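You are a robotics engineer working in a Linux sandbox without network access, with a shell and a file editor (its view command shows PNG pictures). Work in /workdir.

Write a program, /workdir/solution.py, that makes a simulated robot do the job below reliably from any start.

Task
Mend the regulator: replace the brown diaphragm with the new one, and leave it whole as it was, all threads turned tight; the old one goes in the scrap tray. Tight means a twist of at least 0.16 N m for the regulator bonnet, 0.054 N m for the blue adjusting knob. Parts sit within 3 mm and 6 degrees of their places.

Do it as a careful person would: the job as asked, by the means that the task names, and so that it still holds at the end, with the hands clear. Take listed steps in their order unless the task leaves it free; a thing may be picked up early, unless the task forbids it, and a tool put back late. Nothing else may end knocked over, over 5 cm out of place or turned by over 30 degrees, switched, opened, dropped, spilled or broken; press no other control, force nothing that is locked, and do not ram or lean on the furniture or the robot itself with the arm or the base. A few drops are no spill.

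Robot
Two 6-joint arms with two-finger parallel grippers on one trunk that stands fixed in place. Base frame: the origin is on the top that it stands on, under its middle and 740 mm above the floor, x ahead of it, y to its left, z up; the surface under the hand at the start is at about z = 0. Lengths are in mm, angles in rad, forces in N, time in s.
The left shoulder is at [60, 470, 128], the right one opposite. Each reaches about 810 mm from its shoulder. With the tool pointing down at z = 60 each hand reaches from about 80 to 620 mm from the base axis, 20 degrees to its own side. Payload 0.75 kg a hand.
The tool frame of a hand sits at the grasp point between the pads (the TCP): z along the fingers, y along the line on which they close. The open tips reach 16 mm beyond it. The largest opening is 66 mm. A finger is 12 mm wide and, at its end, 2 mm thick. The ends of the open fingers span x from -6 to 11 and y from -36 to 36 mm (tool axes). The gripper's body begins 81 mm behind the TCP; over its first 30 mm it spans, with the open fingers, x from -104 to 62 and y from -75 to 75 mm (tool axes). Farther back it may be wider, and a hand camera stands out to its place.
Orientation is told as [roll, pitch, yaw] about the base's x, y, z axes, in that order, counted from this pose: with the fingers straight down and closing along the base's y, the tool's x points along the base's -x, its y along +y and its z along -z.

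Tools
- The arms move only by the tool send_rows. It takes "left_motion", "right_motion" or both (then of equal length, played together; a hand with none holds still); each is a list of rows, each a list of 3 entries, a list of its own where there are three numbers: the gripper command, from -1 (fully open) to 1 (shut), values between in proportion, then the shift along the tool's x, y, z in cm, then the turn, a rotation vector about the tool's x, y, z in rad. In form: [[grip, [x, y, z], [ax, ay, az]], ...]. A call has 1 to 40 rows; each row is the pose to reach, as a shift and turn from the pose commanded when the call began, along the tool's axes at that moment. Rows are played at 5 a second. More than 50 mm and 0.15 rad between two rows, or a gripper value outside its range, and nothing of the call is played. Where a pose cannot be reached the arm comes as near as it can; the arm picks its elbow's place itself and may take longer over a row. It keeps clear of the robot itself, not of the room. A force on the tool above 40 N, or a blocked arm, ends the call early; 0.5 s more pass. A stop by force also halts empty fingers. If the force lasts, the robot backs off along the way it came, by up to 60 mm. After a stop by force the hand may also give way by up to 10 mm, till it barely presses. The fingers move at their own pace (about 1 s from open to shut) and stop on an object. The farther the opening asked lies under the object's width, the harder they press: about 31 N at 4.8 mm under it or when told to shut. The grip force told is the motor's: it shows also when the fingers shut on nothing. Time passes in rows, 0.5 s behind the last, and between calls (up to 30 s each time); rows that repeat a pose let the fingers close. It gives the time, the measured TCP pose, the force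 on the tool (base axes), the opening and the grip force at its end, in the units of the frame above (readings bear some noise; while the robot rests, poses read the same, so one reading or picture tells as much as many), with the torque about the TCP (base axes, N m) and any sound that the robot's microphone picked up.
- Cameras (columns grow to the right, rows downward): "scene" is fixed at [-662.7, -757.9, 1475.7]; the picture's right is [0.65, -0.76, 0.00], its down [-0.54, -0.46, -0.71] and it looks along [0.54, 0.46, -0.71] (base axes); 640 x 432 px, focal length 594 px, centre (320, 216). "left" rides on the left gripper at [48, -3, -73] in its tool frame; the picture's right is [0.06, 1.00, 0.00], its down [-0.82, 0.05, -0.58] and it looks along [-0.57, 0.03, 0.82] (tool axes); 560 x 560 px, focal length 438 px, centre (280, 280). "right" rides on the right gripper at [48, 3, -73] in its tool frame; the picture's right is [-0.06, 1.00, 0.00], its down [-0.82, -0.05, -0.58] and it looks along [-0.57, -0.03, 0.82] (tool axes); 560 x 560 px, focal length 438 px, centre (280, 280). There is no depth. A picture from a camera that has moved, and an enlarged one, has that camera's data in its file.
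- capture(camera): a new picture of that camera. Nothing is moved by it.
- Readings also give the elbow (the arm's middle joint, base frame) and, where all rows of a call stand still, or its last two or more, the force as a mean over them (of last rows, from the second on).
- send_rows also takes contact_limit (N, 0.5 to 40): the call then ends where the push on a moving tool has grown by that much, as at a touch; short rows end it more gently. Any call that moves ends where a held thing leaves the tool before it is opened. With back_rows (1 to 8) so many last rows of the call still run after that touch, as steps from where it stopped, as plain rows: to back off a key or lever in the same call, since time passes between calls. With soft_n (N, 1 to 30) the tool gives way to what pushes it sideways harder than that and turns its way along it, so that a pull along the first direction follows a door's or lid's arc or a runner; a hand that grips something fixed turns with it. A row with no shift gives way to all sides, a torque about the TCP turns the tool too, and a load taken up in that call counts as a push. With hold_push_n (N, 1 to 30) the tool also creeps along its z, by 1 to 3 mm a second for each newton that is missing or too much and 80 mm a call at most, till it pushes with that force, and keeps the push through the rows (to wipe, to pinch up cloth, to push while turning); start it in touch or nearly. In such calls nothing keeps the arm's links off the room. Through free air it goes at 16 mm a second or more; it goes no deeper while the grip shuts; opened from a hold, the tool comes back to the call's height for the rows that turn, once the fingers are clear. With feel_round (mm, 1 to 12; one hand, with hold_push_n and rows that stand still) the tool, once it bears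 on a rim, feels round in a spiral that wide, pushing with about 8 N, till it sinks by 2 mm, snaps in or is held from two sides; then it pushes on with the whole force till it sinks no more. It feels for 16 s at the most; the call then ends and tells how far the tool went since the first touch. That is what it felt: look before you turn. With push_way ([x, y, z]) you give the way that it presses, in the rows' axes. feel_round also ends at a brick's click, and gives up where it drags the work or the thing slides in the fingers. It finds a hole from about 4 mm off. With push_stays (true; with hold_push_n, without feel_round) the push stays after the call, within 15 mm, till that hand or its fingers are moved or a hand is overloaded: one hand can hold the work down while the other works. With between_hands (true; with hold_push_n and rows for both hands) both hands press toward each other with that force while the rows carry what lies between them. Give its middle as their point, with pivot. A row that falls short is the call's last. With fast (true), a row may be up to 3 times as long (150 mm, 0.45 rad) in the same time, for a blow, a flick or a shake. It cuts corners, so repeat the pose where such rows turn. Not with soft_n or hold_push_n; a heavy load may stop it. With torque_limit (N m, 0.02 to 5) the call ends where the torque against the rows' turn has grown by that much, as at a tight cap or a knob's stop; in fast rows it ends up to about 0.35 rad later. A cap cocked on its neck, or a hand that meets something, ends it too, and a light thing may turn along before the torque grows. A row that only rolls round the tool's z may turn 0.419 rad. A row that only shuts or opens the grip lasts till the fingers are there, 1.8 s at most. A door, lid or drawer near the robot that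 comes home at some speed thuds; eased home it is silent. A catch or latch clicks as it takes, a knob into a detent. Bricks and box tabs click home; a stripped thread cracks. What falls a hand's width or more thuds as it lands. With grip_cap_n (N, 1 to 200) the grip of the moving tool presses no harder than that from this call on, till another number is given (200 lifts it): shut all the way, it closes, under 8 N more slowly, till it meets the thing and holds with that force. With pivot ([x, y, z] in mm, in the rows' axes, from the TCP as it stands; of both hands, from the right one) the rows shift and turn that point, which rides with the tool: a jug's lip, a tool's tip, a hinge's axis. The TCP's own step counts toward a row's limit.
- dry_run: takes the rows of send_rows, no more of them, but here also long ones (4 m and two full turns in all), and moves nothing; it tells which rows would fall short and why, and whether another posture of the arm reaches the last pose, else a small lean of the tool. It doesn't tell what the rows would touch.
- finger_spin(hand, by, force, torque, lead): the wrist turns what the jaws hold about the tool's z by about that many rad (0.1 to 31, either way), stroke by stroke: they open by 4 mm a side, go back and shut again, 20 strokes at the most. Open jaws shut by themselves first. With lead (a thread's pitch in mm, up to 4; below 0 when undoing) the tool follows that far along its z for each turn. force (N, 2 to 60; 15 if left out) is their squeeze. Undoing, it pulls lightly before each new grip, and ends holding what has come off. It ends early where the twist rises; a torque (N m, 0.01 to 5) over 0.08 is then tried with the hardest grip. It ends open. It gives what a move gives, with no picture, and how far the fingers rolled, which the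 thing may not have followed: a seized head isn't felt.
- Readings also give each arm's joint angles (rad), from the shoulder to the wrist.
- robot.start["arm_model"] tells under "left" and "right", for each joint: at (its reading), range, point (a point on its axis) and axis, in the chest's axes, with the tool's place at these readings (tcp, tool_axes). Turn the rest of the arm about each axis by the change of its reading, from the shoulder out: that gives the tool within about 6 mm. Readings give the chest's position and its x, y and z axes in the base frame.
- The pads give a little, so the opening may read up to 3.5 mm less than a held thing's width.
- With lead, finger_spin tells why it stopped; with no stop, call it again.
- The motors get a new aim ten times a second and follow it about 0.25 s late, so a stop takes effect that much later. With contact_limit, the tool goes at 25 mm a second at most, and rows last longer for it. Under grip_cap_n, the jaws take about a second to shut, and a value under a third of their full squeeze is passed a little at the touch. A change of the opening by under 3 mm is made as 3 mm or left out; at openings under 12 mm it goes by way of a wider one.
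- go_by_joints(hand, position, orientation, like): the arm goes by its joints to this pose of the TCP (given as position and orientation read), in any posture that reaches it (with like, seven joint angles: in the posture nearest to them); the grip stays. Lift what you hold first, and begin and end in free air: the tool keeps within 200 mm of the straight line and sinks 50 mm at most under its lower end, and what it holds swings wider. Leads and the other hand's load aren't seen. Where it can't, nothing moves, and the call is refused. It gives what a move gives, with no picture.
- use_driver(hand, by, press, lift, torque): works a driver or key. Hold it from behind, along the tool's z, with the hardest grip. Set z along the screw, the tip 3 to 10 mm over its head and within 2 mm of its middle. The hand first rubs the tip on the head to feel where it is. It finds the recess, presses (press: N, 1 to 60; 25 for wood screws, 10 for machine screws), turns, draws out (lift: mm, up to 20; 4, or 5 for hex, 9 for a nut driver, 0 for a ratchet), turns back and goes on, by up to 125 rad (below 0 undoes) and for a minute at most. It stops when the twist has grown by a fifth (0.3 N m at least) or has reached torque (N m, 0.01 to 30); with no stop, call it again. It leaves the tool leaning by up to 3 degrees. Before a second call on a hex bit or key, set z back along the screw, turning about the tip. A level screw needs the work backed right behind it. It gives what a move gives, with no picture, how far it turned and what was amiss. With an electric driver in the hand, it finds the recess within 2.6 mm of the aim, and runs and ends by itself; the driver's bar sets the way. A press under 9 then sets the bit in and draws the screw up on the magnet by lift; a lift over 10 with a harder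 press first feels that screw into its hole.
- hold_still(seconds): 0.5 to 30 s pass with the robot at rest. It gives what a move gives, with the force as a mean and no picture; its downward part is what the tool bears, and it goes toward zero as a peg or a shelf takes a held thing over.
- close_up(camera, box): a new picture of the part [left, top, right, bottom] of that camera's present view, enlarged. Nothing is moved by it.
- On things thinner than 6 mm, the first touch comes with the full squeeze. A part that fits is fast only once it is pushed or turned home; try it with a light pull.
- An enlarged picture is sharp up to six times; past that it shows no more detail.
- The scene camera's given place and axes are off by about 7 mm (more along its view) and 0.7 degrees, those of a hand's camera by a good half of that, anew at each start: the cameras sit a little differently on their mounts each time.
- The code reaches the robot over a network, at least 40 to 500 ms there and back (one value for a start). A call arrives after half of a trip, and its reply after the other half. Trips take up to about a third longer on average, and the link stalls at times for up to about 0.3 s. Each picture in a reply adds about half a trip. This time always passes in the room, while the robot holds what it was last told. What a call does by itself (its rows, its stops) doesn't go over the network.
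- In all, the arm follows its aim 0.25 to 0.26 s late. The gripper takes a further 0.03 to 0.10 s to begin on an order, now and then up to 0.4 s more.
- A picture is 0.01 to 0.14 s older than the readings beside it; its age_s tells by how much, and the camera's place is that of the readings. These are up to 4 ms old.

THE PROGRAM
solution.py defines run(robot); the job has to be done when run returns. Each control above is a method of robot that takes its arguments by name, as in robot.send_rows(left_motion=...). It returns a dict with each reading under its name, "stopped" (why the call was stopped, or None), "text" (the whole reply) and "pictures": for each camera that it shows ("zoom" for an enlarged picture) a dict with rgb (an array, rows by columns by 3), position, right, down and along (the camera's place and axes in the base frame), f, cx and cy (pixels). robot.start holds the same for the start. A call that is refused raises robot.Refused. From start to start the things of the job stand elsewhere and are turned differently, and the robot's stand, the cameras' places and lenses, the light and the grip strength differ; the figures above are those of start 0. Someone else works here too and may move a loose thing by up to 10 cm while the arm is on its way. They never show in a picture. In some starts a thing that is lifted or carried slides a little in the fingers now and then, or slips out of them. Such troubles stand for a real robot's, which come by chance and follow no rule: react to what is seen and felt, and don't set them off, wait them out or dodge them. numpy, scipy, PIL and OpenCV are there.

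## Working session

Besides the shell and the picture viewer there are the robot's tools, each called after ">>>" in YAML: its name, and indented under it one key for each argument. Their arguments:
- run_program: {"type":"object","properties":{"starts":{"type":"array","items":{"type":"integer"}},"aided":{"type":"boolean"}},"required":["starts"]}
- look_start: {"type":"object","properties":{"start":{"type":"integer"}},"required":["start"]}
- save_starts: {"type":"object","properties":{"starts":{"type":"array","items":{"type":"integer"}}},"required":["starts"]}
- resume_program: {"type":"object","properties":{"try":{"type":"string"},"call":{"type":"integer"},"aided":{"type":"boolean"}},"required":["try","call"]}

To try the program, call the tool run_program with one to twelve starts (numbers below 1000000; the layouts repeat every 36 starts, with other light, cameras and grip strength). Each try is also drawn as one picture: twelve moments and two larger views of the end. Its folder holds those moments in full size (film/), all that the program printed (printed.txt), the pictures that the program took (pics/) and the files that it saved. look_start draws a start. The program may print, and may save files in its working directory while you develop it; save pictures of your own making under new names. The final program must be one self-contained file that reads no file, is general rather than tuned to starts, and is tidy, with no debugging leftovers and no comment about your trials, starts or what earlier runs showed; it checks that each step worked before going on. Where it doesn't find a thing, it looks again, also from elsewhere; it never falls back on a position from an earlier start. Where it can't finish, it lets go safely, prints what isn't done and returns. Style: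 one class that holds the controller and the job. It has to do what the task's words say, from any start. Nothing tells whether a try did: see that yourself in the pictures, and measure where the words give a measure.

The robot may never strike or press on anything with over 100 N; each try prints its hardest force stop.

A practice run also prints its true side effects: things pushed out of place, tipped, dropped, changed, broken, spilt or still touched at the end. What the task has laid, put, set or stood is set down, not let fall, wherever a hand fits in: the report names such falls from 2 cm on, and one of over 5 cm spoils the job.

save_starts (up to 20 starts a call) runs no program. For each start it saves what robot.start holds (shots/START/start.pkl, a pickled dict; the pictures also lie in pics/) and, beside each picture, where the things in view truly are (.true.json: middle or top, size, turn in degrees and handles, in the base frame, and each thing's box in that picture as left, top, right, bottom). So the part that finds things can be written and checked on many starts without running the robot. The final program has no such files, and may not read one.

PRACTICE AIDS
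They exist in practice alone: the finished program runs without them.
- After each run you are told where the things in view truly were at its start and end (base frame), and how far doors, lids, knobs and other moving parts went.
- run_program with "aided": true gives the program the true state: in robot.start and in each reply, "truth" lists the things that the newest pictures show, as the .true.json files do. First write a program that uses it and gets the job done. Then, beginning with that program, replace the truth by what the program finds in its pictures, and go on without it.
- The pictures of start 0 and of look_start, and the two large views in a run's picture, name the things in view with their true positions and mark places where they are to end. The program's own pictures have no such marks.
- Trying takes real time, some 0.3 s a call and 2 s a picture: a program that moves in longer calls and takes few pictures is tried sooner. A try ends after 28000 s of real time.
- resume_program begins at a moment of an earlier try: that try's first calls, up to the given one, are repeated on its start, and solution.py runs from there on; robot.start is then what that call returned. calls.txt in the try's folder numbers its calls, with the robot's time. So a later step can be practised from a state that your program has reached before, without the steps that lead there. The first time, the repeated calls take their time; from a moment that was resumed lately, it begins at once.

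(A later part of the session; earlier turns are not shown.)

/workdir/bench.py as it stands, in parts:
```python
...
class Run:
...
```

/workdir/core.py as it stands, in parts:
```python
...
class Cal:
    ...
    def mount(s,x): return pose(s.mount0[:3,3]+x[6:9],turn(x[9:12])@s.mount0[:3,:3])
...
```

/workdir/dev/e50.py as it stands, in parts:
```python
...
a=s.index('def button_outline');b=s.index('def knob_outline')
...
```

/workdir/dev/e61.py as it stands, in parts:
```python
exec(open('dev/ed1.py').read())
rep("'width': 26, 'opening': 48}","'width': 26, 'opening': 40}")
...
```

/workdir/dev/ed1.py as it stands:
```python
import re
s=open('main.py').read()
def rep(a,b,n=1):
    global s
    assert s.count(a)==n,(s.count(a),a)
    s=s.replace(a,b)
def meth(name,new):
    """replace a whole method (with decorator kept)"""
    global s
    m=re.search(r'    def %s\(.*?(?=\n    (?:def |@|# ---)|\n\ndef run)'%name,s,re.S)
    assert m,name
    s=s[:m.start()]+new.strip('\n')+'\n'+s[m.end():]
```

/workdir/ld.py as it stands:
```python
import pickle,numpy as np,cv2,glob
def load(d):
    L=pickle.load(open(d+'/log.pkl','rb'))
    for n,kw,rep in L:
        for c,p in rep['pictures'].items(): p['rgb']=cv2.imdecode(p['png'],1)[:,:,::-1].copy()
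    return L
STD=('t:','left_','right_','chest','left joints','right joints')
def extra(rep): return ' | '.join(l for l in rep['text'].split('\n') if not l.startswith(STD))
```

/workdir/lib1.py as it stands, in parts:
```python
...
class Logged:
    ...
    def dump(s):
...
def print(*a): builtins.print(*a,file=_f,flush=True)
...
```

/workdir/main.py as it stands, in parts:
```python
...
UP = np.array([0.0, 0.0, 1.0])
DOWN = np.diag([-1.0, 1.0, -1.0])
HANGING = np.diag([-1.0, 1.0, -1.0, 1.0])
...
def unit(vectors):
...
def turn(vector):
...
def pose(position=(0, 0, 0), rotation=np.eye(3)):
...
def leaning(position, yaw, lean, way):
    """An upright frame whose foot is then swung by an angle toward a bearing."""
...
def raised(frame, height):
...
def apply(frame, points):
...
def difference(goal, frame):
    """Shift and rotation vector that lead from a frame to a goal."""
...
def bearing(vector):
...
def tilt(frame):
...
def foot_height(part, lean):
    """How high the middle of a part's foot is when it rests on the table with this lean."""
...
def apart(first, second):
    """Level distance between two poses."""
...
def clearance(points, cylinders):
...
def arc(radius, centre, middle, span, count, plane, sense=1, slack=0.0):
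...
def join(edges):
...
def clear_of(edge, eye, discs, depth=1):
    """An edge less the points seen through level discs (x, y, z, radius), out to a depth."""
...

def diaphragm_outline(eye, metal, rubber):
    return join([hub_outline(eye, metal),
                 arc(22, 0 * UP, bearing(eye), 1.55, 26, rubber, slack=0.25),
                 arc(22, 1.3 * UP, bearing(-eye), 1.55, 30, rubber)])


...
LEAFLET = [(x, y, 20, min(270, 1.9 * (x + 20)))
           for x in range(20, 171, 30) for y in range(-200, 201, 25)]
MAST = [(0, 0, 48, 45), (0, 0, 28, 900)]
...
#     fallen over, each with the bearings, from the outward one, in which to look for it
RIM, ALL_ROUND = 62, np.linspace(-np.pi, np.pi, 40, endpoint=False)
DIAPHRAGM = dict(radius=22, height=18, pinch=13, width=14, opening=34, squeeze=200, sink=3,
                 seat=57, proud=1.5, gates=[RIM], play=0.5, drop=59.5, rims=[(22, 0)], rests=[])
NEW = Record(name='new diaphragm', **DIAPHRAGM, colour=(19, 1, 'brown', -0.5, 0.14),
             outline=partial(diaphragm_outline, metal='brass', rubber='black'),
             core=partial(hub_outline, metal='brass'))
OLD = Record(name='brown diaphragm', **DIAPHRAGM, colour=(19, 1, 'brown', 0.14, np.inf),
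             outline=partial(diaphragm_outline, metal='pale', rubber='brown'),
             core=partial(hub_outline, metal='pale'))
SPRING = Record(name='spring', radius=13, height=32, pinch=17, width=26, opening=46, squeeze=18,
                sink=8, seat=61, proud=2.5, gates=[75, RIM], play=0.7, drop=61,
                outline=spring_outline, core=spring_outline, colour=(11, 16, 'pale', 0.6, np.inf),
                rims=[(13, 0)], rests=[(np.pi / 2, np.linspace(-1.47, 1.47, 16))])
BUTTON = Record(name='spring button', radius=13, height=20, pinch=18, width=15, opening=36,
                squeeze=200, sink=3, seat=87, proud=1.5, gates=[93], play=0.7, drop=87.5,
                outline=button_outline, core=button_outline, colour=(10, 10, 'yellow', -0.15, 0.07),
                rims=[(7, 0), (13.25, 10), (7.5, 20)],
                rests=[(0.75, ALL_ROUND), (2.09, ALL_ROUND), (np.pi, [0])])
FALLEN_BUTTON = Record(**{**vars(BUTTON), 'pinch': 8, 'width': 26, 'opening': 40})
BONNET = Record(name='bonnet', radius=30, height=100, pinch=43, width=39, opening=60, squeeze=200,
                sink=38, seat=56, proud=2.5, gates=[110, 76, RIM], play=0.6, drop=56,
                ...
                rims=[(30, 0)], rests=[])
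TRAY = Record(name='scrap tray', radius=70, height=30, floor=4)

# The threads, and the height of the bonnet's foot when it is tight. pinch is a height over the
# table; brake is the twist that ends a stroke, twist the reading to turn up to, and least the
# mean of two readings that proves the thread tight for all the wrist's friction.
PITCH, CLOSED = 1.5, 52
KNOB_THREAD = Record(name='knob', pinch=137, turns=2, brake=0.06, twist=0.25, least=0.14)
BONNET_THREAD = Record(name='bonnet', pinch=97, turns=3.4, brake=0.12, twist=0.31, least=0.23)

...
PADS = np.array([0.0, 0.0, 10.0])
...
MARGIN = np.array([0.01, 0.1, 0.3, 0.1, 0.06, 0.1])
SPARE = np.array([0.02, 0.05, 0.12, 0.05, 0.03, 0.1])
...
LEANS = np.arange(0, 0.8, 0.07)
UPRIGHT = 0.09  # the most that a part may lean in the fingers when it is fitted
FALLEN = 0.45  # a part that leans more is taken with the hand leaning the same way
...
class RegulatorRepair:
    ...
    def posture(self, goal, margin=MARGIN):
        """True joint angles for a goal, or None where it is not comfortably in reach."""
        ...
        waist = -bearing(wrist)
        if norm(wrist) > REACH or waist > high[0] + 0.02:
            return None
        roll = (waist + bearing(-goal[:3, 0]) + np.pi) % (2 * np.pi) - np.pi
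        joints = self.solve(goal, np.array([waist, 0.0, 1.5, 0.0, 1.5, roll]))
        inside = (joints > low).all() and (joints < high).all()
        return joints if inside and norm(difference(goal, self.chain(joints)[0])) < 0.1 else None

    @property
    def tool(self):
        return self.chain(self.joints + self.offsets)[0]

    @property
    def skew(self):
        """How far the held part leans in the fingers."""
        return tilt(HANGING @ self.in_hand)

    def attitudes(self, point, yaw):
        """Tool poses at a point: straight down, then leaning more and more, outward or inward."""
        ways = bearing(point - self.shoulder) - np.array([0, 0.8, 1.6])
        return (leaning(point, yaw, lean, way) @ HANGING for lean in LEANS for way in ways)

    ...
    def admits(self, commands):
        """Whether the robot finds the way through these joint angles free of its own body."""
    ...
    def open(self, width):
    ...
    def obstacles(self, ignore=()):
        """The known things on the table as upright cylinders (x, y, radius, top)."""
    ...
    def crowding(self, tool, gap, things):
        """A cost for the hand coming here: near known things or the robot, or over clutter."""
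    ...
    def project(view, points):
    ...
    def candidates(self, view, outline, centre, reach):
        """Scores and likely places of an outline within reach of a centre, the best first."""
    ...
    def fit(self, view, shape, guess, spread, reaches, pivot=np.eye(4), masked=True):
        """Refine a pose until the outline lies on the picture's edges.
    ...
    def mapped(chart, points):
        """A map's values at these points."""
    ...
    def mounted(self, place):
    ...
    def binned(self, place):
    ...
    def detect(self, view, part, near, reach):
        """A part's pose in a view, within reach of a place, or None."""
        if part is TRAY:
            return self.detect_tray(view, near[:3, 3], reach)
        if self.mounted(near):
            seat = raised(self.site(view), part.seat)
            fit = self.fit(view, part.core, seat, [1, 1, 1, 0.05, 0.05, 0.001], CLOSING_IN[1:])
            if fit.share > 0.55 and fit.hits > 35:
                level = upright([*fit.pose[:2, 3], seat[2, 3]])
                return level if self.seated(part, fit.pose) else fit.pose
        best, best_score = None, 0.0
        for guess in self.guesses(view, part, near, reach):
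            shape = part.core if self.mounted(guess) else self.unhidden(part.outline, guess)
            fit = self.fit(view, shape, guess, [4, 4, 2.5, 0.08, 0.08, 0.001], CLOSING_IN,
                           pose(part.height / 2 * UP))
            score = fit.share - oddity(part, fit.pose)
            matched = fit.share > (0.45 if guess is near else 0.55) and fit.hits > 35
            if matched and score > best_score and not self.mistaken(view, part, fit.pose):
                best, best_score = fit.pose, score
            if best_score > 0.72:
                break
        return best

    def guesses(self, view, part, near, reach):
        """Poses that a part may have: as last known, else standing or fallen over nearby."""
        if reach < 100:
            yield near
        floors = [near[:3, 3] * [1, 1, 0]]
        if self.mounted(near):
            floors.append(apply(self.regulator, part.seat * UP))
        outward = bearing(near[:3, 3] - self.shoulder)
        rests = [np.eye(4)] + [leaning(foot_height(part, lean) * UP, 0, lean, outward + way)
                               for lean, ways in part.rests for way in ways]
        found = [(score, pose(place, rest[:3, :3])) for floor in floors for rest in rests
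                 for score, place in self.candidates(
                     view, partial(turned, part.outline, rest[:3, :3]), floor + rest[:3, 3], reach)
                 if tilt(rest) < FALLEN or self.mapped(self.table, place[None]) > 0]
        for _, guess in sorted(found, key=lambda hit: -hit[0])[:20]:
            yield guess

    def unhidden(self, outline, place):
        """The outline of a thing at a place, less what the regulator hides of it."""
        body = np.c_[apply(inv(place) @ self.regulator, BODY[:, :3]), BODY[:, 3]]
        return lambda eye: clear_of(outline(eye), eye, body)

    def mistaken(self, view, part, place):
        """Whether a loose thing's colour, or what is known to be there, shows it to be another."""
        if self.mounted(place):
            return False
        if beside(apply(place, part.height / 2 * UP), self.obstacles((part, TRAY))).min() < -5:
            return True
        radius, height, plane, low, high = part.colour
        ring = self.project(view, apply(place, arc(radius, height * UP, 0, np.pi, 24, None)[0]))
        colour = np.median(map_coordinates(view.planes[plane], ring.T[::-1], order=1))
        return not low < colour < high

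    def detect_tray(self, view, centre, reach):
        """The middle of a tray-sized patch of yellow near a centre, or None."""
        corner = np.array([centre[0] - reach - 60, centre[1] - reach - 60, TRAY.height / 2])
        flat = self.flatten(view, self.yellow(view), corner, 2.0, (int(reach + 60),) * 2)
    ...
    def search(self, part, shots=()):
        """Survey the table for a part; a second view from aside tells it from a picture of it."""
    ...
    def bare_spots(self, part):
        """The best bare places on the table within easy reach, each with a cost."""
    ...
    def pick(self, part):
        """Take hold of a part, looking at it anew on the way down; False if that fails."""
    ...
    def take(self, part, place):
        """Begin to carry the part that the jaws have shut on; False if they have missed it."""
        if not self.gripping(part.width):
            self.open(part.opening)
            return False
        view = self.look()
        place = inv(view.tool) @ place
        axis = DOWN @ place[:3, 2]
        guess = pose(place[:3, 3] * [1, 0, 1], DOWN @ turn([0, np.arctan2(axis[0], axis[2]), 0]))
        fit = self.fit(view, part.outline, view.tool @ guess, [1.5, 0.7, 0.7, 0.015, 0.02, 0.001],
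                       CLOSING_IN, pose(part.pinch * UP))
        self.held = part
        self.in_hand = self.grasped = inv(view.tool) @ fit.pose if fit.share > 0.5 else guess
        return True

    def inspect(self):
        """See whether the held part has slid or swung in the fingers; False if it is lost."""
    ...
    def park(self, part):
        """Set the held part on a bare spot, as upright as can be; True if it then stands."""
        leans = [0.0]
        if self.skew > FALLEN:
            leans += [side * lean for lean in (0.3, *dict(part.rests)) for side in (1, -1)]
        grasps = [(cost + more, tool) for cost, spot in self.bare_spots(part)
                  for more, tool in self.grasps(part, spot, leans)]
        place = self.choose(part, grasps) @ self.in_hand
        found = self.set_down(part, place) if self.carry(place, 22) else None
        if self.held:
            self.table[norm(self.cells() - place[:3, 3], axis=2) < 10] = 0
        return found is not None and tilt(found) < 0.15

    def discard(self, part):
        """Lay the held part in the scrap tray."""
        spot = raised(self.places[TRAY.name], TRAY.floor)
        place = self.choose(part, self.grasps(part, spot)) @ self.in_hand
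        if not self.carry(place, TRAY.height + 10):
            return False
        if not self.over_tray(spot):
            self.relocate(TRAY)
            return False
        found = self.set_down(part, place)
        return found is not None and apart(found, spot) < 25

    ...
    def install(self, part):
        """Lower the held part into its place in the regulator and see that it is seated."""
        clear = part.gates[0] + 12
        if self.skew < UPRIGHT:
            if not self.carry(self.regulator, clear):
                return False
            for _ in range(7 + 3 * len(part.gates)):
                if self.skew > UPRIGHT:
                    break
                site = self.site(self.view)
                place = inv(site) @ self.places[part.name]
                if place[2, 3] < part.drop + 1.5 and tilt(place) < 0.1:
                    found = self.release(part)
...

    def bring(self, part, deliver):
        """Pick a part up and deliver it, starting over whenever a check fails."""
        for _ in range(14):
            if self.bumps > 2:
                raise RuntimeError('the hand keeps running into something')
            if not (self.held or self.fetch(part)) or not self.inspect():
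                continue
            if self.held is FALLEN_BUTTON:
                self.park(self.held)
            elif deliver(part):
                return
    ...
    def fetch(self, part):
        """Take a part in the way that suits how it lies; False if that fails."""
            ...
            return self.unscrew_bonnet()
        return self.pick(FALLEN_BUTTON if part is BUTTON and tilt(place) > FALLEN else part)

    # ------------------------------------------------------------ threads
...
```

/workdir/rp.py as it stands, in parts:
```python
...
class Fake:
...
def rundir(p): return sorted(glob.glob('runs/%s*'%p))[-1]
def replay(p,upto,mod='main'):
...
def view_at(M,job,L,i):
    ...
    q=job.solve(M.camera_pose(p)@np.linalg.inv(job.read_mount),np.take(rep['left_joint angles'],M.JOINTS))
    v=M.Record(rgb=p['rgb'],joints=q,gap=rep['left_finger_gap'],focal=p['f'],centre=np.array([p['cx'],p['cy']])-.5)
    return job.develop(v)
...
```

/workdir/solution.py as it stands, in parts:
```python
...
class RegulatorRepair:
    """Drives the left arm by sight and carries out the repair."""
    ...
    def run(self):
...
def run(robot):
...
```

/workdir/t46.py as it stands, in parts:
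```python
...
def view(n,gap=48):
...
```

```bash
cd /workdir; cat > t48.py <<'EOF'
from bench import *
r=Run('057_start200');j=r.job
print('max lean (deg) reachable by radius; columns: foot swung toward outward + 0,45,90,135,180 ; best of two yaws / both')
for mg,nm in((MARGIN+SPARE,'spare'),(MARGIN,'margin')):
  print(nm)
  for rad in (120,150,180,210,250,300,350,400,450,500,550):
    p=j.shoulder*[1,1,0]+rad*np.array([np.cos(-.5),np.sin(-.5),0])+[0,0,14]
    row=[]
    for w in np.radians([0,45,90,135,180,-135,-90,-45]):
        way=-.5+w;ok=[]
        for side in(0,np.pi):
            ls=[l for l in LEANS if all(j.posture(leaning(p,way+side,l,way)@HANGING@pose(-PADS)@pose(-b*UP),mg) is not None for b in(0,45))]
            ok.append('%2.0f-%2.0f'%(np.degrees(ls[0]),np.degrees(ls[-1])) if ls else '  -  ')
        row.append('/'.join(ok))
    print(rad,' | '.join(row))
print(j.limits)
EOF
python3 t48.py; cat > t49.py <<'EOF'
from rp import *
import sys
sys.path.insert(0,'old')
M,job,L=replay('057_start200',122)
from main import *
for p in ([192,319,0],[256,280,0]): print(job.mapped(job.table,np.array([p],float)))
print(job.leaflet)
t=job.table;im=np.uint8(np.clip(128+60*t,0,255));cv2.imwrite('v/a.jpg',im[::-1])
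EOF
python3 t49.py; awk '$1>=282 && $1<=288' runs/057_start200/dbg.txt | cut -c1-120 | head -30
```

```text
max lean (deg) reachable by radius; columns: foot swung toward outward + 0,45,90,135,180 ; best of two yaws / both
spare
120   -  /  -   |   -  /  -   |   -  /  -   | 20-28/20-44 |   -  /16-44 | 20-28/20-44 |   -  /  -   |   -  /  -  
150   -  /  -   |   -  /  -   | 28-36/28-36 |  8-32/ 8-44 |   -  / 8-44 |  8-32/ 8-44 | 28-44/28-44 |   -  /  -  
180  0- 0/  -   |  0- 4/ 0- 4 |  0-44/ 0-44 |  0-36/ 0-44 |   -  / 0-44 |  0-36/ 0-44 |  0-44/ 0-44 |  0- 4/ 0- 4
210  0- 8/  -   |  0-16/ 0-16 |  0-44/ 0-44 |  0-40/ 0-44 |   -  / 0-44 |  0-44/ 0-44 |  0-44/ 0-44 |  0-16/ 0-16
250  0-20/  -   |  0-32/ 0-32 |  0-44/ 0-44 |  0-44/ 0-44 |   -  / 0-44 |  0-44/ 0-44 |  0-44/ 0-44 |  0-32/ 0-32
300  0-32/  -   |  0-44/ 0-44 |  0-44/ 0-44 |  0-44/ 0-44 |   -  / 0-44 |  0-44/ 0-44 |  0-44/ 0-44 |  0-44/ 0-44
350  0-40/  -   |  0-44/ 0-44 |  0-44/ 0-44 |  0-44/ 0-44 |   -  / 0-44 |  0-44/ 0-44 |  0-44/ 0-44 |  0-44/ 0-44
400  0-44/  -   |  0-44/ 0-44 |  0-44/ 0-44 |  0-44/ 0-44 |   -  / 0-40 |  0-44/ 0-44 |  0-44/ 0-44 |  0-44/ 0-44
450  0-44/  -   |  0-44/ 0-44 |  0-44/ 0-44 |  0-44/ 0-44 |   -  / 0-32 |  0-44/ 0-44 |  0-44/ 0-44 |  0-44/ 0-44
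500  0-44/  -   |  0-44/ 0-44 |  0-44/ 0-44 |  0-24/ 0-24 |   -  / 0-20 |  0-24/ 0-24 |  0-44/ 0-44 |  0-44/ 0-44
550  0-44/  -   |  0-44/ 0-44 |  0-44/ 0-44 |  0- 8/ 0- 8 |   -  / 0- 4 |  0- 8/ 0- 8 |  0-44/ 0-44 |  0-44/ 0-44
margin
120   -  /  -   |   -  /  -   | 16-28/16-28 |  4-40/ 4-44 |   -  / 4-44 |  4-44/ 4-44 | 16-44/16-44 |   -  /  -  
150  0- 4/  -   |  0- 8/ 0- 8 |  0-36/ 0-36 |  0-44/ 0-44 |   -  / 0-44 |  0-44/ 0-44 |  0-44/ 0-44 |  0- 8/ 0- 8
180  0-12/  -   |  0-20/ 0-20 |  0-44/ 0-44 |  0-44/ 0-44 |   -  / 0-44 |  0-44/ 0-44 |  0-44/ 0-44 |  0-20/ 0-20
210  0-20/  -   |  0-36/ 0-36 |  0-44/ 0-44 |  0-44/ 0-44 |   -  / 0-44 |  0-44/ 0-44 |  0-44/ 0-44 |  0-36/ 0-36
250  0-28/  -   |  0-44/ 0-44 |  0-44/ 0-44 |  0-44/ 0-44 |   -  / 0-44 |  0-44/ 0-44 |  0-44/ 0-44 |  0-44/ 0-44
300  0-40/  -   |  0-44/ 0-44 |  0-44/ 0-44 |  0-44/ 0-44 |   -  / 0-44 |  0-44/ 0-44 |  0-44/ 0-44 |  0-44/ 0-44
350  0-44/  -   |  0-44/ 0-44 |  0-44/ 0-44 |  0-44/ 0-44 |   -  / 0-44 |  0-44/ 0-44 |  0-44/ 0-44 |  0-44/ 0-44
400  0-44/  -   |  0-44/ 0-44 |  0-44/ 0-44 |  0-44/ 0-44 |   -  / 0-40 |  0-44/ 0-44 |  0-44/ 0-44 |  0-44/ 0-44
450  0-44/  -   |  0-44/ 0-44 |  0-44/ 0-44 |  0-44/ 0-44 |   -  / 0-32 |  0-44/ 0-44 |  0-44/ 0-44 |  0-44/ 0-44
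500  0-44/  -   |  0-44/ 0-44 |  0-44/ 0-44 |  0-28/ 0-28 |   -  / 0-20 |  0-28/ 0-28 |  0-44/ 0-44 |  0-44/ 0-44
550  0-44/  -   |  0-44/ 0-44 |  0-44/ 0-44 |  0-12/ 0-12 |   -  / 0- 8 |  0-12/ 0-12 |  0-44/ 0-44 |  0-44/ 0-44
[[-1.1  -1.82  0.03 -3.05 -1.83 -3.05]
 [ 1.33  1.22  3.11  3.05  2.2   3.05]]
[2.]
[8.]
[[ 9.96950352e-01  7.80384225e-02  0.00000000e+00  4.64153553e+02]
 [-7.80384225e-02  9.96950352e-01  0.00000000e+00  7.49499261e+00]
 [ 0.00000000e+00  0.00000000e+00  1.00000000e+00 -5.02723871e-01]
 [ 0.00000000e+00  0.00000000e+00  0.00000000e+00  1.00000000e+00]]
 282       fit <lambd fit(<[167.2 299.5  57.3] t2.5 y-57> 5 0.04)
 282       fit <lambd fit(<[191.2 314.3   4.7] t43.8 y-7> 38 0.33)
 282       fit <lambd fit(<[179.5 307.9  15.6] t119.9 y84> 74 0.51)
 282       fit <lambd fit(<[191.1 313.3   3.7] t42.1 y-4> 34 0.30)
 282       fit <lambd fit(<[193.7 309.3   4.4] t48.1 y10> 29 0.24)
 282       fit <lambd fit(<[192.6 312.2   1.3] t37.6 y-1> 36 0.30)
 282       fit <lambd fit(<[183.4 310.   -0.2] t3.4 y0> 21 0.17)
 282       fit <lambd fit(<[179.5 307.9  15.5] t120.0 y67> 78 0.54)
 282       fit <lambd fit(<[183.4 310.2  20.2] t-1.2 y-115> 19 0.14)
 282       fit <lambd fit(<[191.3 314.7   5. ] t44.9 y-10> 36 0.32)
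 282       fit <lambd fit(<[192.2 312.    1.9] t37.1 y1> 31 0.26)
 282       fit <lambd fit(<[181.8 310.   13.8] t125.4 y39> 39 0.26)
 282       fit <lambd fit(<[181.9 313.3  18.1] t124.5 y15> 29 0.19)
 282       fit <lambd fit(<[194.2 318.4   5. ] t44.2 y-10> 20 0.18)
 282       fit <lambd fit(<[192.6 310.6   2.8] t40.9 y4> 25 0.21)
 282       fit <lambd fit(<[179.5 307.9  15.7] t119.8 y97> 75 0.52)
 282       fit <lambd fit(<[190.  308.5   4.9] t42.2 y7> 33 0.27)
 282       fit <lambd fit(<[182.1 315.5  15.3] t119.2 y-60> 27 0.18)
 282       fit <lambd fit(<[193.5 310.7   5.3] t46.9 y8> 29 0.25)
 282       fit <lambd fit(<[182.1 313.7  17.7] t121.8 y-10> 29 0.19)
 282       fit <lambd fit(<[195.6 321.3   4.9] t43.1 y-7> 17 0.15)
 282      detect view spring button <[167.9 301.2  57.3] t0.4 y-57> 40 -> None 
 283      move -> True n=1 at <[168.5 301.  112.4] t-0.2 y-58> err [-0.1  0.3 -0.5] F[-0.9, -0.5, 1.5]
 283    > relocate spring button t=475.1
 284       move -> True n=1 at <[167.9 300.8 147.2] t-0.2 y-58> err [0.6 0.3 2.3] F[1.3, -1.0, -5.7]
 286       move -> True n=2 at <[167.3 301.1 260.3] t-0.3 y-58> err [ 0.6 -0.3 -0.3] F[-2.0, 5.1, -5.7]
 287       move -> True n=1 at <[121.6 386.5 297. ] t-0.4 y-57> err [-1.9  0.4  0. ] F[1.0, -1.4, -4.2]
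 288        fit <lambd fit(<[246.1 274.8   1.9] t6.8 y0> 50 0.41)
 288        fit <lambd fit(<[247.8 272.1   5.8] t41.8 y7> 62 0.51)
 288        fit <lambd fit(<[246.9 272.    6.4] t40.7 y6> 51 0.42)
```

```bash
cd /workdir; cp main.py old/main_057.py; cat > dev/e62.py <<'EOF'
exec(open('dev/ed1.py').read())
rep('''def diaphragm_outline(eye, metal, rubber):
    return join(''','''def diaphragm_outline(eye, metal, rubber):
    if eye[2] < 0:
        return join([arc(22, 0 * UP, 0, np.pi, 80, rubber, -1)])
    return join(''')
rep("""           for x in range(20, 171, 30) for y in range(-200, 201, 25)]""",
    """           for x in range(20, 171, 25) for y in range(-200, 201, 25)]""")
rep("""                 seat=57, proud=1.5, gates=[RIM], play=0.5, drop=59.5, rims=[(22, 0)], rests=[])
""","""                 seat=57, proud=1.5, gates=[RIM], play=0.5, drop=59.5, rims=[(22, 0), (7, 17.5)],
                 rests=[(2.34, ALL_ROUND[::2]), (np.pi, [0])])
""")
rep("""FALLEN_BUTTON = Record(**{**vars(BUTTON), 'pinch': 8, 'width': 26, 'opening': 40})
""","")
rep("""TRAY = Record(name='scrap tray', radius=70, height=30, floor=4)
""","""TRAY = Record(name='scrap tray', radius=70, height=30, floor=4)

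# Once they have fallen over, the button and the diaphragms are taken by their rims.
BY_RIM = {part.name: Record(**{**vars(part), **grip}) for part, grip in (
    (BUTTON, dict(pinch=8, width=26, opening=40)),
    (NEW, dict(pinch=1, width=43, opening=58, squeeze=12)),
    (OLD, dict(pinch=1, width=43, opening=58, squeeze=12)))}
""")
rep('''    def attitudes(self, point, yaw):''','''    @property
    def hang(self):
        """The lean, with its sign, that a part taken up fallen over has under an upright hand."""
        return np.arctan2(self.in_hand[0, 2], -self.in_hand[2, 2]) * (self.skew > FALLEN)

    def attitudes(self, point, yaw):''')
rep("""            shape = part.core if self.mounted(guess) else self.unhidden(part.outline, guess)
""","""            inside = self.mounted(guess) and tilt(guess) < FALLEN
            shape = part.core if inside else self.unhidden(part.outline, guess)
""")
rep("""            matched = fit.share > (0.45 if guess is near else 0.55) and fit.hits > 35
""","""            likely = guess is near or self.mapped(self.table, guess[None, :3, 3]) > 0
            matched = fit.share > (0.45 if likely else 0.55) and fit.hits > 35
""")
meth('guesses','''
    def guesses(self, view, part, near, reach):
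        """Poses that a part may have: as last known, else on the table or the regulator nearby."""
        if reach < 100:
            yield near
        floors, rests = [near[:3, 3] * [1, 1, 0]], [np.eye(4)]
        if self.mounted(near):
            floors.append(apply(self.regulator, part.seat * UP))
        if self.grasped is not None:
            outward = bearing(near[:3, 3] - self.shoulder)
            rests += [leaning(foot_height(part, lean) * UP, 0, lean, outward + way)
                      for lean, ways in part.rests for way in ways]
            if apart(near, self.regulator) < 110:
                floors.append(floors[0] + PIPES * UP)
        found = [(score, pose(place, rest[:3, :3])) for floor in floors for rest in rests
                 for score, place in self.candidates(
                     view, partial(turned, part.outline, rest[:3, :3]), floor + rest[:3, 3], reach)
                 if tilt(rest) < FALLEN or reach < 200 or self.mapped(self.table, place[None]) > 0]
        for _, guess in sorted(found, key=lambda hit: -hit[0])[:20]:
            yield guess
''')
rep("RIM, ALL_ROUND = 62, ","PIPES, RIM, ALL_ROUND = 47, 62, ")
rep("""        return lambda eye: clear_of(outline(eye), eye, body)
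""","""        return outline if place[2, 3] > 30 else lambda eye: clear_of(outline(eye), eye, body)
""")
meth('mistaken','''
    def mistaken(self, view, part, place):
        """Whether a loose thing's colour, or what is known to be there, shows it to be another."""
        if self.mounted(place) and tilt(place) < FALLEN:
            return False
        if clearance(apply(place, [part.height / 2 * UP]), self.obstacles((part, TRAY))) < -5:
            return True
        radius, height, plane, low, high = part.colour
        if (view.camera - place)[:3, 3] @ place[:3, 2] < 0:
            radius /= 2  # an underside has its colour in the middle as well
        ring = self.project(view, apply(place, arc(radius, height * UP, 0, np.pi, 24, None)[0]))
        colour = np.median(map_coordinates(view.planes[plane], ring.T[::-1], order=1))
        return not low < colour < high
''')
meth('grasps','''
    def approaches(self, point, leans):
        """Yaws and leans with which the hand can come to a free place, each with a cost."""
        return [(bearing(point - self.shoulder) + roll, lean, 2 * abs(roll))
                for roll in np.arange(-2.7, 2.8, 0.3) for lean in leans]

    def rate(self, part, place, tool, skew):
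        """A cost for a tool pose: by the skew it leaves, the room, the view and past failures."""
        things = self.obstacles((part, TRAY) if self.binned(place) else (part,))
        cost = self.crowding(tool, part.opening, things)
        cost += 60 * skew * (1 + min(skew, 1)) + 15 * (skew > UPRIGHT)
        cost += 25 * sum(norm(difference(tool, tried) / [30, 30, 30, 0.3, 0.3, 0.7]) < 1
                         for tried in self.blocked)
        eye = apply(inv(place) @ tool, self.mount[:3, 3])
        cost += 20 * (tilt(place) > FALLEN and abs(unit(eye)[2]) < 0.45)
        seen = self.unhidden(part.outline, place)(eye)
        return cost + 20 * (1 - len(seen[0]) / len(part.outline(eye)[0]))

    def grasps(self, part, place):
        """Tool poses to take a part at a place, each with a cost."""
        point = apply(place, part.pinch * UP)
        fallen = tilt(place) if tilt(place) > FALLEN else 0.0
        if np.sin(fallen) > 0.3:
            leans = np.r_[LEANS, -LEANS[1:]] if part is SPRING else LEANS
            options = [(bearing(-side * place[:3, 2]), side * lean, 0.0)
                       for side in (1, -1) for lean in leans]
        elif self.mounted(place):
            options = [(bearing(self.regulator[:3, 0]) + roll, 0.0, abs(roll))
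                       for roll in (0, -0.8, 0.8)]
        else:
            options = self.approaches(point, LEANS)
        for yaw, lean, cost in options:
            rise = 2 if fallen else 8 * np.sin(lean)
            tool = leaning(point + rise * UP, yaw, lean, yaw) @ HANGING @ pose(-PADS)
            yield cost + self.rate(part, place, tool, abs(abs(lean) - fallen)), tool

    def placings(self, part, spot, leans):
        """Tool poses to put the held part on a spot, each with a cost; the first lean is best.

        A part that will still lie there is laid so that the hand can lean the other way over it.
        """
        point = spot[:3, 3]
        for yaw, lean, cost in self.approaches(point, leans):
            tool = leaning(point + foot_height(part, lean) * UP, yaw, lean, yaw) @ inv(self.in_hand)
            if abs(lean) > FALLEN and not self.binned(spot):
                again = leaning(point + 25 * UP, yaw, np.copysign(0.55, lean), yaw) @ HANGING
                cost += 0.5 * self.crowding(again, part.opening, self.obstacles())
                cost += 15 * abs(np.cos(yaw - bearing(point - self.shoulder)))
            yield cost + self.rate(part, spot, tool, abs(lean - leans[0])), tool
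''')
meth('choose','''
    def choose(self, part, options):
        """The cheapest of these tool poses that the arm reaches, and can come to and leave."""
        options = sorted(options, key=lambda option: option[0])
        for spare, (_, tool) in itertools.product((SPARE, 0.3 * SPARE), options):
            ends = [tool, tool @ pose(-(part.height - part.pinch + 30) * UP)]
            if self.held:
                ends.append(raised(tool, TRAY.height + 15))
            if any(self.posture(end, MARGIN + spare) is None for end in ends):
                continue
            if self.admits(np.linspace(self.joints, self.posture(tool) - self.offsets, 7)[1:]):
                return tool
        raise RuntimeError(f'the place for the {part.name} is out of reach')
''')
rep("""        place = inv(view.tool) @ place
        axis = DOWN""","""        place = inv(view.tool) @ place
        if part is SPRING and place[2, 2] > 0:
            place = place @ pose(part.height * UP, DOWN)
        axis = DOWN""")
rep("""        leans = [0.0]
        if self.skew > FALLEN:
            leans += [side * lean for lean in (0.3, *dict(part.rests)) for side in (1, -1)]
        grasps = [(cost + more, tool) for cost, spot in self.bare_spots(part)
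                  for more, tool in self.grasps(part, spot, leans)]
        place = self.choose(part, grasps) @ self.in_hand
""","""        leans = [0.0, *(self.hang - np.sign(self.hang) * LEANS[LEANS < abs(self.hang)][::-2])]
        options = [(cost + more, tool) for cost, spot in self.bare_spots(part)
                   for more, tool in self.placings(part, spot, leans)]
        place = self.choose(part, options) @ self.in_hand
""")
rep("""        place = self.choose(part, self.grasps(part, spot)) @ self.in_hand
""","""        place = self.choose(part, self.placings(part, spot, self.hang + LEANS)) @ self.in_hand
""")
rep("""        if self.skew < UPRIGHT:
            if not self.carry""","""        if self.skew < UPRIGHT and part is not BY_RIM.get(part.name):
            if not self.carry""")
meth('bring','''
    def bring(self, part, deliver):
        """Pick a part up and deliver it, starting over whenever a check fails."""
        for _ in range(24):
            if self.bumps > 2:
                raise RuntimeError('the hand keeps running into something')
            if (self.held or self.fetch(part)) and self.inspect() and deliver(self.held):
                return
        raise RuntimeError(f'the {part.name} could not be put in its place')
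''')
rep("""        return self.pick(FALLEN_BUTTON if part is BUTTON and tilt(place) > FALLEN else part)
""","""        return self.pick(BY_RIM.get(part.name, part) if tilt(place) > FALLEN else part)
""")
open('main.py','w').write(s)
EOF
python3 dev/e62.py; awk 'length>100' main.py; python3 - <<'EOF'
from main import *
for th in (0.6,-2.0):
    ih=pose([0,0,10],DOWN@turn([0,th,0]))
    hang=np.arctan2(ih[0,2],-ih[2,2])
    tool=leaning([0,0,0],0.7,hang,0.7)@inv(ih)
    print(th,hang,tilt(HANGING@tool))
print(foot_height(NEW,2.34),foot_height(NEW,np.pi))
EOF
```

```text
0.6 -0.6 1.4901161193847656e-08
-2.0 2.0 0.0
17.20161176458467 17.5
```

```bash
cd /workdir; cat mkres.py; cat > st.py <<'EOF'
# state of a run at call N, by replaying its own solution.py; cached
import sys,os,pickle,importlib.util,numpy as np
from rp import Fake,Stop,rundir,view_at
from ld import load
def state(run,n):
    fn='cache/%s_%d.pkl'%(run,n);os.makedirs('cache',exist_ok=True)
    if not os.path.exists(fn):
        sp=importlib.util.spec_from_file_location('sol',rundir(run)+'/solution.py');S=importlib.util.module_from_spec(sp);sp.loader.exec_module(S)
        f=Fake(load(rundir(run)),n);job=S.RegulatorRepair(f)
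        try: job.run()
        except Stop: pass
        d={k:v for k,v in job.__dict__.items() if k not in('robot','view','reply')};d['held']=job.held and job.held.name
        pickle.dump(d,open(fn,'wb'))
    return pickle.load(open(fn,'rb'))
def job_at(run,n):
    import main as M
    j=M.RegulatorRepair.__new__(M.RegulatorRepair);j.__dict__.update(state(run,n))
    j.held={p.name:p for p in (M.NEW,M.OLD,M.SPRING,M.BUTTON,M.BONNET)}.get(j.held)
    return j
if __name__=='__main__': state(sys.argv[1],int(sys.argv[2]))
EOF
nproc; for r in 207:149 209:394 210:525 211:304 201:293 208:238 200:275 203:207 205:250 202:234 204:412 206:225; do echo "057_start${r%:*} ${r#*:}"; done | xargs -P 4 -L1 python3 st.py 2>&1 | tail; ls cache
```

```text
# usage: mkres.py RUN CALL MODULE > state.py : job state of a replayed run as a literal
import sys,pickle,zlib,base64,numpy as np
sys.path.insert(0,'old')
import rp
M,job,L=rp.replay(sys.argv[1],int(sys.argv[2]),sys.argv[3])
st={k:v for k,v in job.__dict__.items() if k not in('robot','view','reply','held')}
st['table']=np.float32(st['table']);st['held']=job.held.name if job.held else None
print('import base64 as _b,zlib as _z\n_STATE=_pk.loads(_z.decompress(_b.b64decode(%r)))'%base64.b64encode(zlib.compress(pickle.dumps(st))))
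print('''def _init(self,robot):
    self.__dict__.update(_STATE);self.robot=robot;self.view=None
    self.held={p.name:p for p in (NEW,OLD,SPRING,BUTTON,BONNET)}.get(self.held)
    self.note(robot.hold_still(seconds=0.5));self.anchor()
RegulatorRepair.__init__=_init''')
2
  File "/workdir/runs/057_start204/solution.py", line 1521, in run
    steps[0][1]()
    ~~~~~~~~~~~^^
  File "/workdir/runs/057_start204/solution.py", line 1449, in prepare
    self.anchor()
    ~~~~~~~~~~~^^
  File "/workdir/runs/057_start204/solution.py", line 1572, in g
    n=len(_D.robot.log);_D.depth+=1
          ^^^^^^^^^^^^
AttributeError: 'NoneType' object has no attribute 'log'
```

```bash
cd /workdir; sed -i 's/job=S.RegulatorRepair(f)/f.log=[];S._D.robot=f;job=S.RegulatorRepair(f)/' st.py; time (for r in 207:149 209:394 210:525 211:304 201:293 208:238 200:275 203:207 205:250 202:234 204:412 206:225; do echo "057_start${r%:*} ${r#*:}"; done | OMP_NUM_THREADS=1 xargs -P 2 -L1 python3 st.py 2>&1 | tail -5); ls cache
```

```text
057_start200_275.pkl
057_start201_293.pkl
057_start202_234.pkl
057_start203_207.pkl
057_start204_412.pkl
057_start205_250.pkl
057_start206_225.pkl
057_start207_149.pkl
057_start208_238.pkl
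057_start209_394.pkl
057_start210_525.pkl
057_start211_304.pkl
real	3m7.876s
user	5m56.179s
sys	0m8.315s
```

```bash
cd /workdir; cat > t50.py <<'EOF'
# offline detection of dropped parts in the logged views
from st import *
import main as M,re,time
from main import *
np.set_printoptions(suppress=True,precision=0,linewidth=200)
TN={'spring':'green spring'}
C={207:(149,NEW),209:(394,NEW),210:(525,OLD),211:(304,OLD),201:(293,OLD),208:(238,SPRING),200:(275,BUTTON),203:(207,BUTTON),205:(250,SPRING),206:(225,BUTTON)}
for n in map(int,sys.argv[1].split(',')):
    c,part=C[n];run='057_start%d'%n;j=job_at(run,c);L=load(rundir(run));j.held=None
    lines=[l for l in open(rundir(run)+'/dbg.txt') if 'detect view' in l and int(l.split()[0])>c][:int(sys.argv[2])]
    for l in lines:
        i=int(l.split()[0]);m=re.search(r'<\[(.*?)\].*?> (\d+) ->',l);near=pose([float(x) for x in m[1].split()]);reach=int(m[2])
        if reach==220: j.places.pop(part.name,None)
        tr=[t for k in range(i+1) for t in L[k][2].get('truth',[]) if t['name']==TN.get(part.name,part.name) and 'centre' in t][-1]
        v=j.view=view_at(M,j,L,i);t=time.process_time();fits=[]
        of=j.fit
        def fit(*a,**k):
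            r=of(*a,**k);fits.append(r);return r
        j.fit=fit;f=j.detect(v,part,near,reach);del j.fit
        px=j.project(v,np.array(tr['centre'],float));vis=(px>0).all() and (px<560).all() and v.free[int(px[1]),int(px[0])]
        sh=[r.share for r in fits if r.pose is f]
        print(n,i,reach,'true',tr['centre'],tr['tilt'],'vis' if vis else '-','d%.0f'%norm(v.camera[:3,3]-tr['centre']),'->',None if f is None else (apply(f,part.height/2*UP),round(np.degrees(tilt(f))),'%.2f'%sh[0] if sh else ''),'n',len(fits),'%.0fs'%(time.process_time()-t),flush=True)
EOF
export OMP_NUM_THREADS=1; python3 t50.py 207,209,210,211,201 6 > /tmp/a.txt & python3 t50.py 208,200,203,205,206 4 > /tmp/b.txt; wait; cat /tmp/a.txt /tmp/b.txt | sed 's/array//'
```

```text
Traceback (most recent call last):
  File "/workdir/t50.py", line 15, in <module>
    v=j.view=view_at(M,j,L,i);t=time.process_time();fits=[]
             ~~~~~~~^^^^^^^^^
  File "/workdir/rp.py", line 29, in view_at
    return job.develop(v)
           ~~~~~~~~~~~^^^
  File "/workdir/main.py", line 698, in develop
    view = Record(**shot, shot=shot)
TypeError: types.SimpleNamespace() argument after ** must be a mapping, not types.SimpleNamespace
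Traceback (most recent call last):
  File "/workdir/t50.py", line 15, in <module>
    v=j.view=view_at(M,j,L,i);t=time.process_time();fits=[]
             ~~~~~~~^^^^^^^^^
  File "/workdir/rp.py", line 29, in view_at
    return job.develop(v)
           ~~~~~~~~~~~^^^
  File "/workdir/main.py", line 698, in develop
    view = Record(**shot, shot=shot)
TypeError: types.SimpleNamespace() argument after ** must be a mapping, not types.SimpleNamespace
```

```bash
cd /workdir; sed -i 's/v=M.Record(rgb=/v=dict(rgb=/' rp.py; export OMP_NUM_THREADS=1; python3 t50.py 207,209,210,211,201 6 > /tmp/a.txt & python3 t50.py 208,200,203,205,206 4 > /tmp/b.txt; wait; cat /tmp/a.txt /tmp/b.txt | sed 's/array//'
```

```text
207 156 40 true [299.0, -121.0, 11.0] 134 - d266 -> None n 1 0s
207 161 130 true [299.0, -121.0, 11.0] 134 vis d245 -> (([ 310., -114.,    9.]), 135, '0.99') n 1 3s
207 164 130 true [299.0, -121.0, 11.0] 134 vis d389 -> (([ 310., -114.,    8.]), 135, '1.00') n 1 2s
207 167 220 true [299.0, -121.0, 11.0] 134 vis d403 -> None n 20 5s
207 170 220 true [299.0, -121.0, 11.0] 134 - d460 -> None n 20 5s
207 175 220 true [299.0, -121.0, 11.0] 134 vis d439 -> (([411.,  11.,  59.]), 137, '0.73') n 20 10s
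209 401 40 true [342.0, 151.0, 11.0] 134 - d232 -> (([348., 260.,  60.]), 142, '0.56') n 21 1s
209 405 130 true [342.0, 151.0, 11.0] 134 - d280 -> (([347., 267.,  58.]), 137, '0.60') n 20 7s
209 408 130 true [342.0, 151.0, 11.0] 134 - d424 -> (([428., 170.,  60.]), 131, '0.84') n 2 4s
209 411 220 true [342.0, 151.0, 11.0] 134 - d434 -> (([258., 342.,  57.]), 134, '0.47') n 20 9s
209 414 220 true [342.0, 151.0, 11.0] 134 vis d378 -> (([333., 146.,   9.]), 136, '1.00') n 1 4s
209 419 220 true [342.0, 151.0, 11.0] 134 - d492 -> (([167., 193.,  58.]), 135, '0.81') n 14 9s
210 534 40 true [217.0, -36.0, 9.0] 180 vis d202 -> (([219., -33.,   7.]), 179, '1.00') n 2 0s
210 539 130 true [217.0, -36.0, 9.0] 180 vis d229 -> (([220., -34.,   8.]), 179, '1.00') n 1 3s
210 542 130 true [217.0, -36.0, 9.0] 180 vis d379 -> (([221., -37.,  11.]), 145, '1.00') n 1 2s
210 545 220 true [217.0, -36.0, 9.0] 180 vis d369 -> (([217., -41.,   7.]), 138, '1.00') n 5 5s
210 548 220 true [217.0, -36.0, 9.0] 180 vis d401 -> (([221., -39.,  11.]), 132, '1.00') n 1 5s
210 553 220 true [217.0, -36.0, 9.0] 180 vis d383 -> (([223., -37.,  10.]), 143, '1.00') n 1 5s
211 311 40 true [295.0, 142.0, 9.0] 180 vis d203 -> (([296., 140.,  10.]), 144, '0.99') n 2 1s
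211 315 130 true [295.0, 142.0, 9.0] 180 vis d247 -> (([296., 137.,  10.]), 129, '0.92') n 1 7s
211 318 130 true [295.0, 142.0, 9.0] 180 vis d399 -> (([296., 137.,   9.]), 131, '0.96') n 1 4s
211 321 220 true [295.0, 142.0, 9.0] 180 vis d366 -> (([293., 143.,   8.]), 179, '1.00') n 1 4s
211 324 220 true [295.0, 142.0, 9.0] 180 vis d415 -> (([299., 139.,  11.]), 124, '1.00') n 1 9s
211 327 220 true [295.0, 142.0, 9.0] 180 vis d402 -> (([299., 147.,  11.]), 130, '1.00') n 1 4s
201 301 40 true [328.0, 177.0, 49.0] 147 vis d160 -> (([322., 175.,  50.]), 143, '0.87') n 2 1s
201 306 130 true [328.0, 177.0, 49.0] 147 vis d204 -> (([322., 175.,  51.]), 145, '0.78') n 20 7s
201 309 130 true [328.0, 177.0, 49.0] 147 vis d359 -> (([318., 171.,  56.]), 134, '0.66') n 20 4s
201 312 220 true [328.0, 177.0, 49.0] 147 vis d326 -> None n 12 4s
201 315 220 true [328.0, 177.0, 49.0] 147 - d378 -> None n 20 9s
201 318 220 true [328.0, 177.0, 49.0] 147 - d385 -> None n 18 4s
208 246 40 true [249.0, 91.0, 78.0] 0 vis d149 -> (([257.,  85.,  67.]), 9, '0.75') n 21 1s
208 249 130 true [249.0, 91.0, 78.0] 0 vis d163 -> (([257.,  84.,  72.]), 9, '0.96') n 2 5s
208 252 130 true [249.0, 91.0, 78.0] 0 vis d327 -> (([258.,  81.,  65.]), 7, '1.00') n 1 3s
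208 257 220 true [249.0, 91.0, 78.0] 0 vis d301 -> (([261.,  89.,  65.]), 4, '1.00') n 1 7s
200 282 40 true [192.0, 319.0, 12.0] 120 vis d184 -> (([187., 312.,  10.]), 120, '0.52') n 21 2s
200 288 130 true [192.0, 319.0, 12.0] 120 vis d388 -> (([243., 277.,  13.]), 42, '0.51') n 20 6s
200 293 220 true [192.0, 319.0, 12.0] 120 vis d384 -> None n 20 16s
200 296 220 true [192.0, 319.0, 12.0] 120 - d365 -> None n 20 16s
203 214 40 true [283.0, 318.0, 12.0] 120 vis d276 -> None n 1 1s
203 218 130 true [283.0, 318.0, 12.0] 120 - d422 -> None n 20 6s
203 223 220 true [283.0, 318.0, 12.0] 120 vis d398 -> (([280., 323.,  10.]), 5, '0.52') n 20 34s
203 228 40 true [283.0, 318.0, 12.0] 120 vis d405 -> (([284., 326.,  11.]), 119, '0.64') n 21 1s
205 257 40 true [184.0, 496.0, 13.0] 90 - d246 -> None n 1 0s
205 261 130 true [184.0, 496.0, 13.0] 90 - d216 -> None n 0 2s
205 264 130 true [184.0, 496.0, 13.0] 90 vis d365 -> (([185., 489.,  12.]), 88, '0.75') n 20 1s
206 232 40 true [322.0, 319.0, 12.0] 120 vis d231 -> (([318., 320.,  12.]), 119, '0.79') n 2 1s
206 242 40 true [322.0, 319.0, 12.0] 120 vis d128 -> (([318., 321.,  12.]), 120, '0.84') n 2 1s
206 247 40 true [322.0, 319.0, 12.0] 120 vis d94 -> (([318., 321.,  12.]), 120, '0.89') n 2 1s
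206 272 40 true [369.0, 284.0, 11.0] 119 vis d134 -> (([365., 286.,  12.]), 119, '0.87') n 2 1s
```

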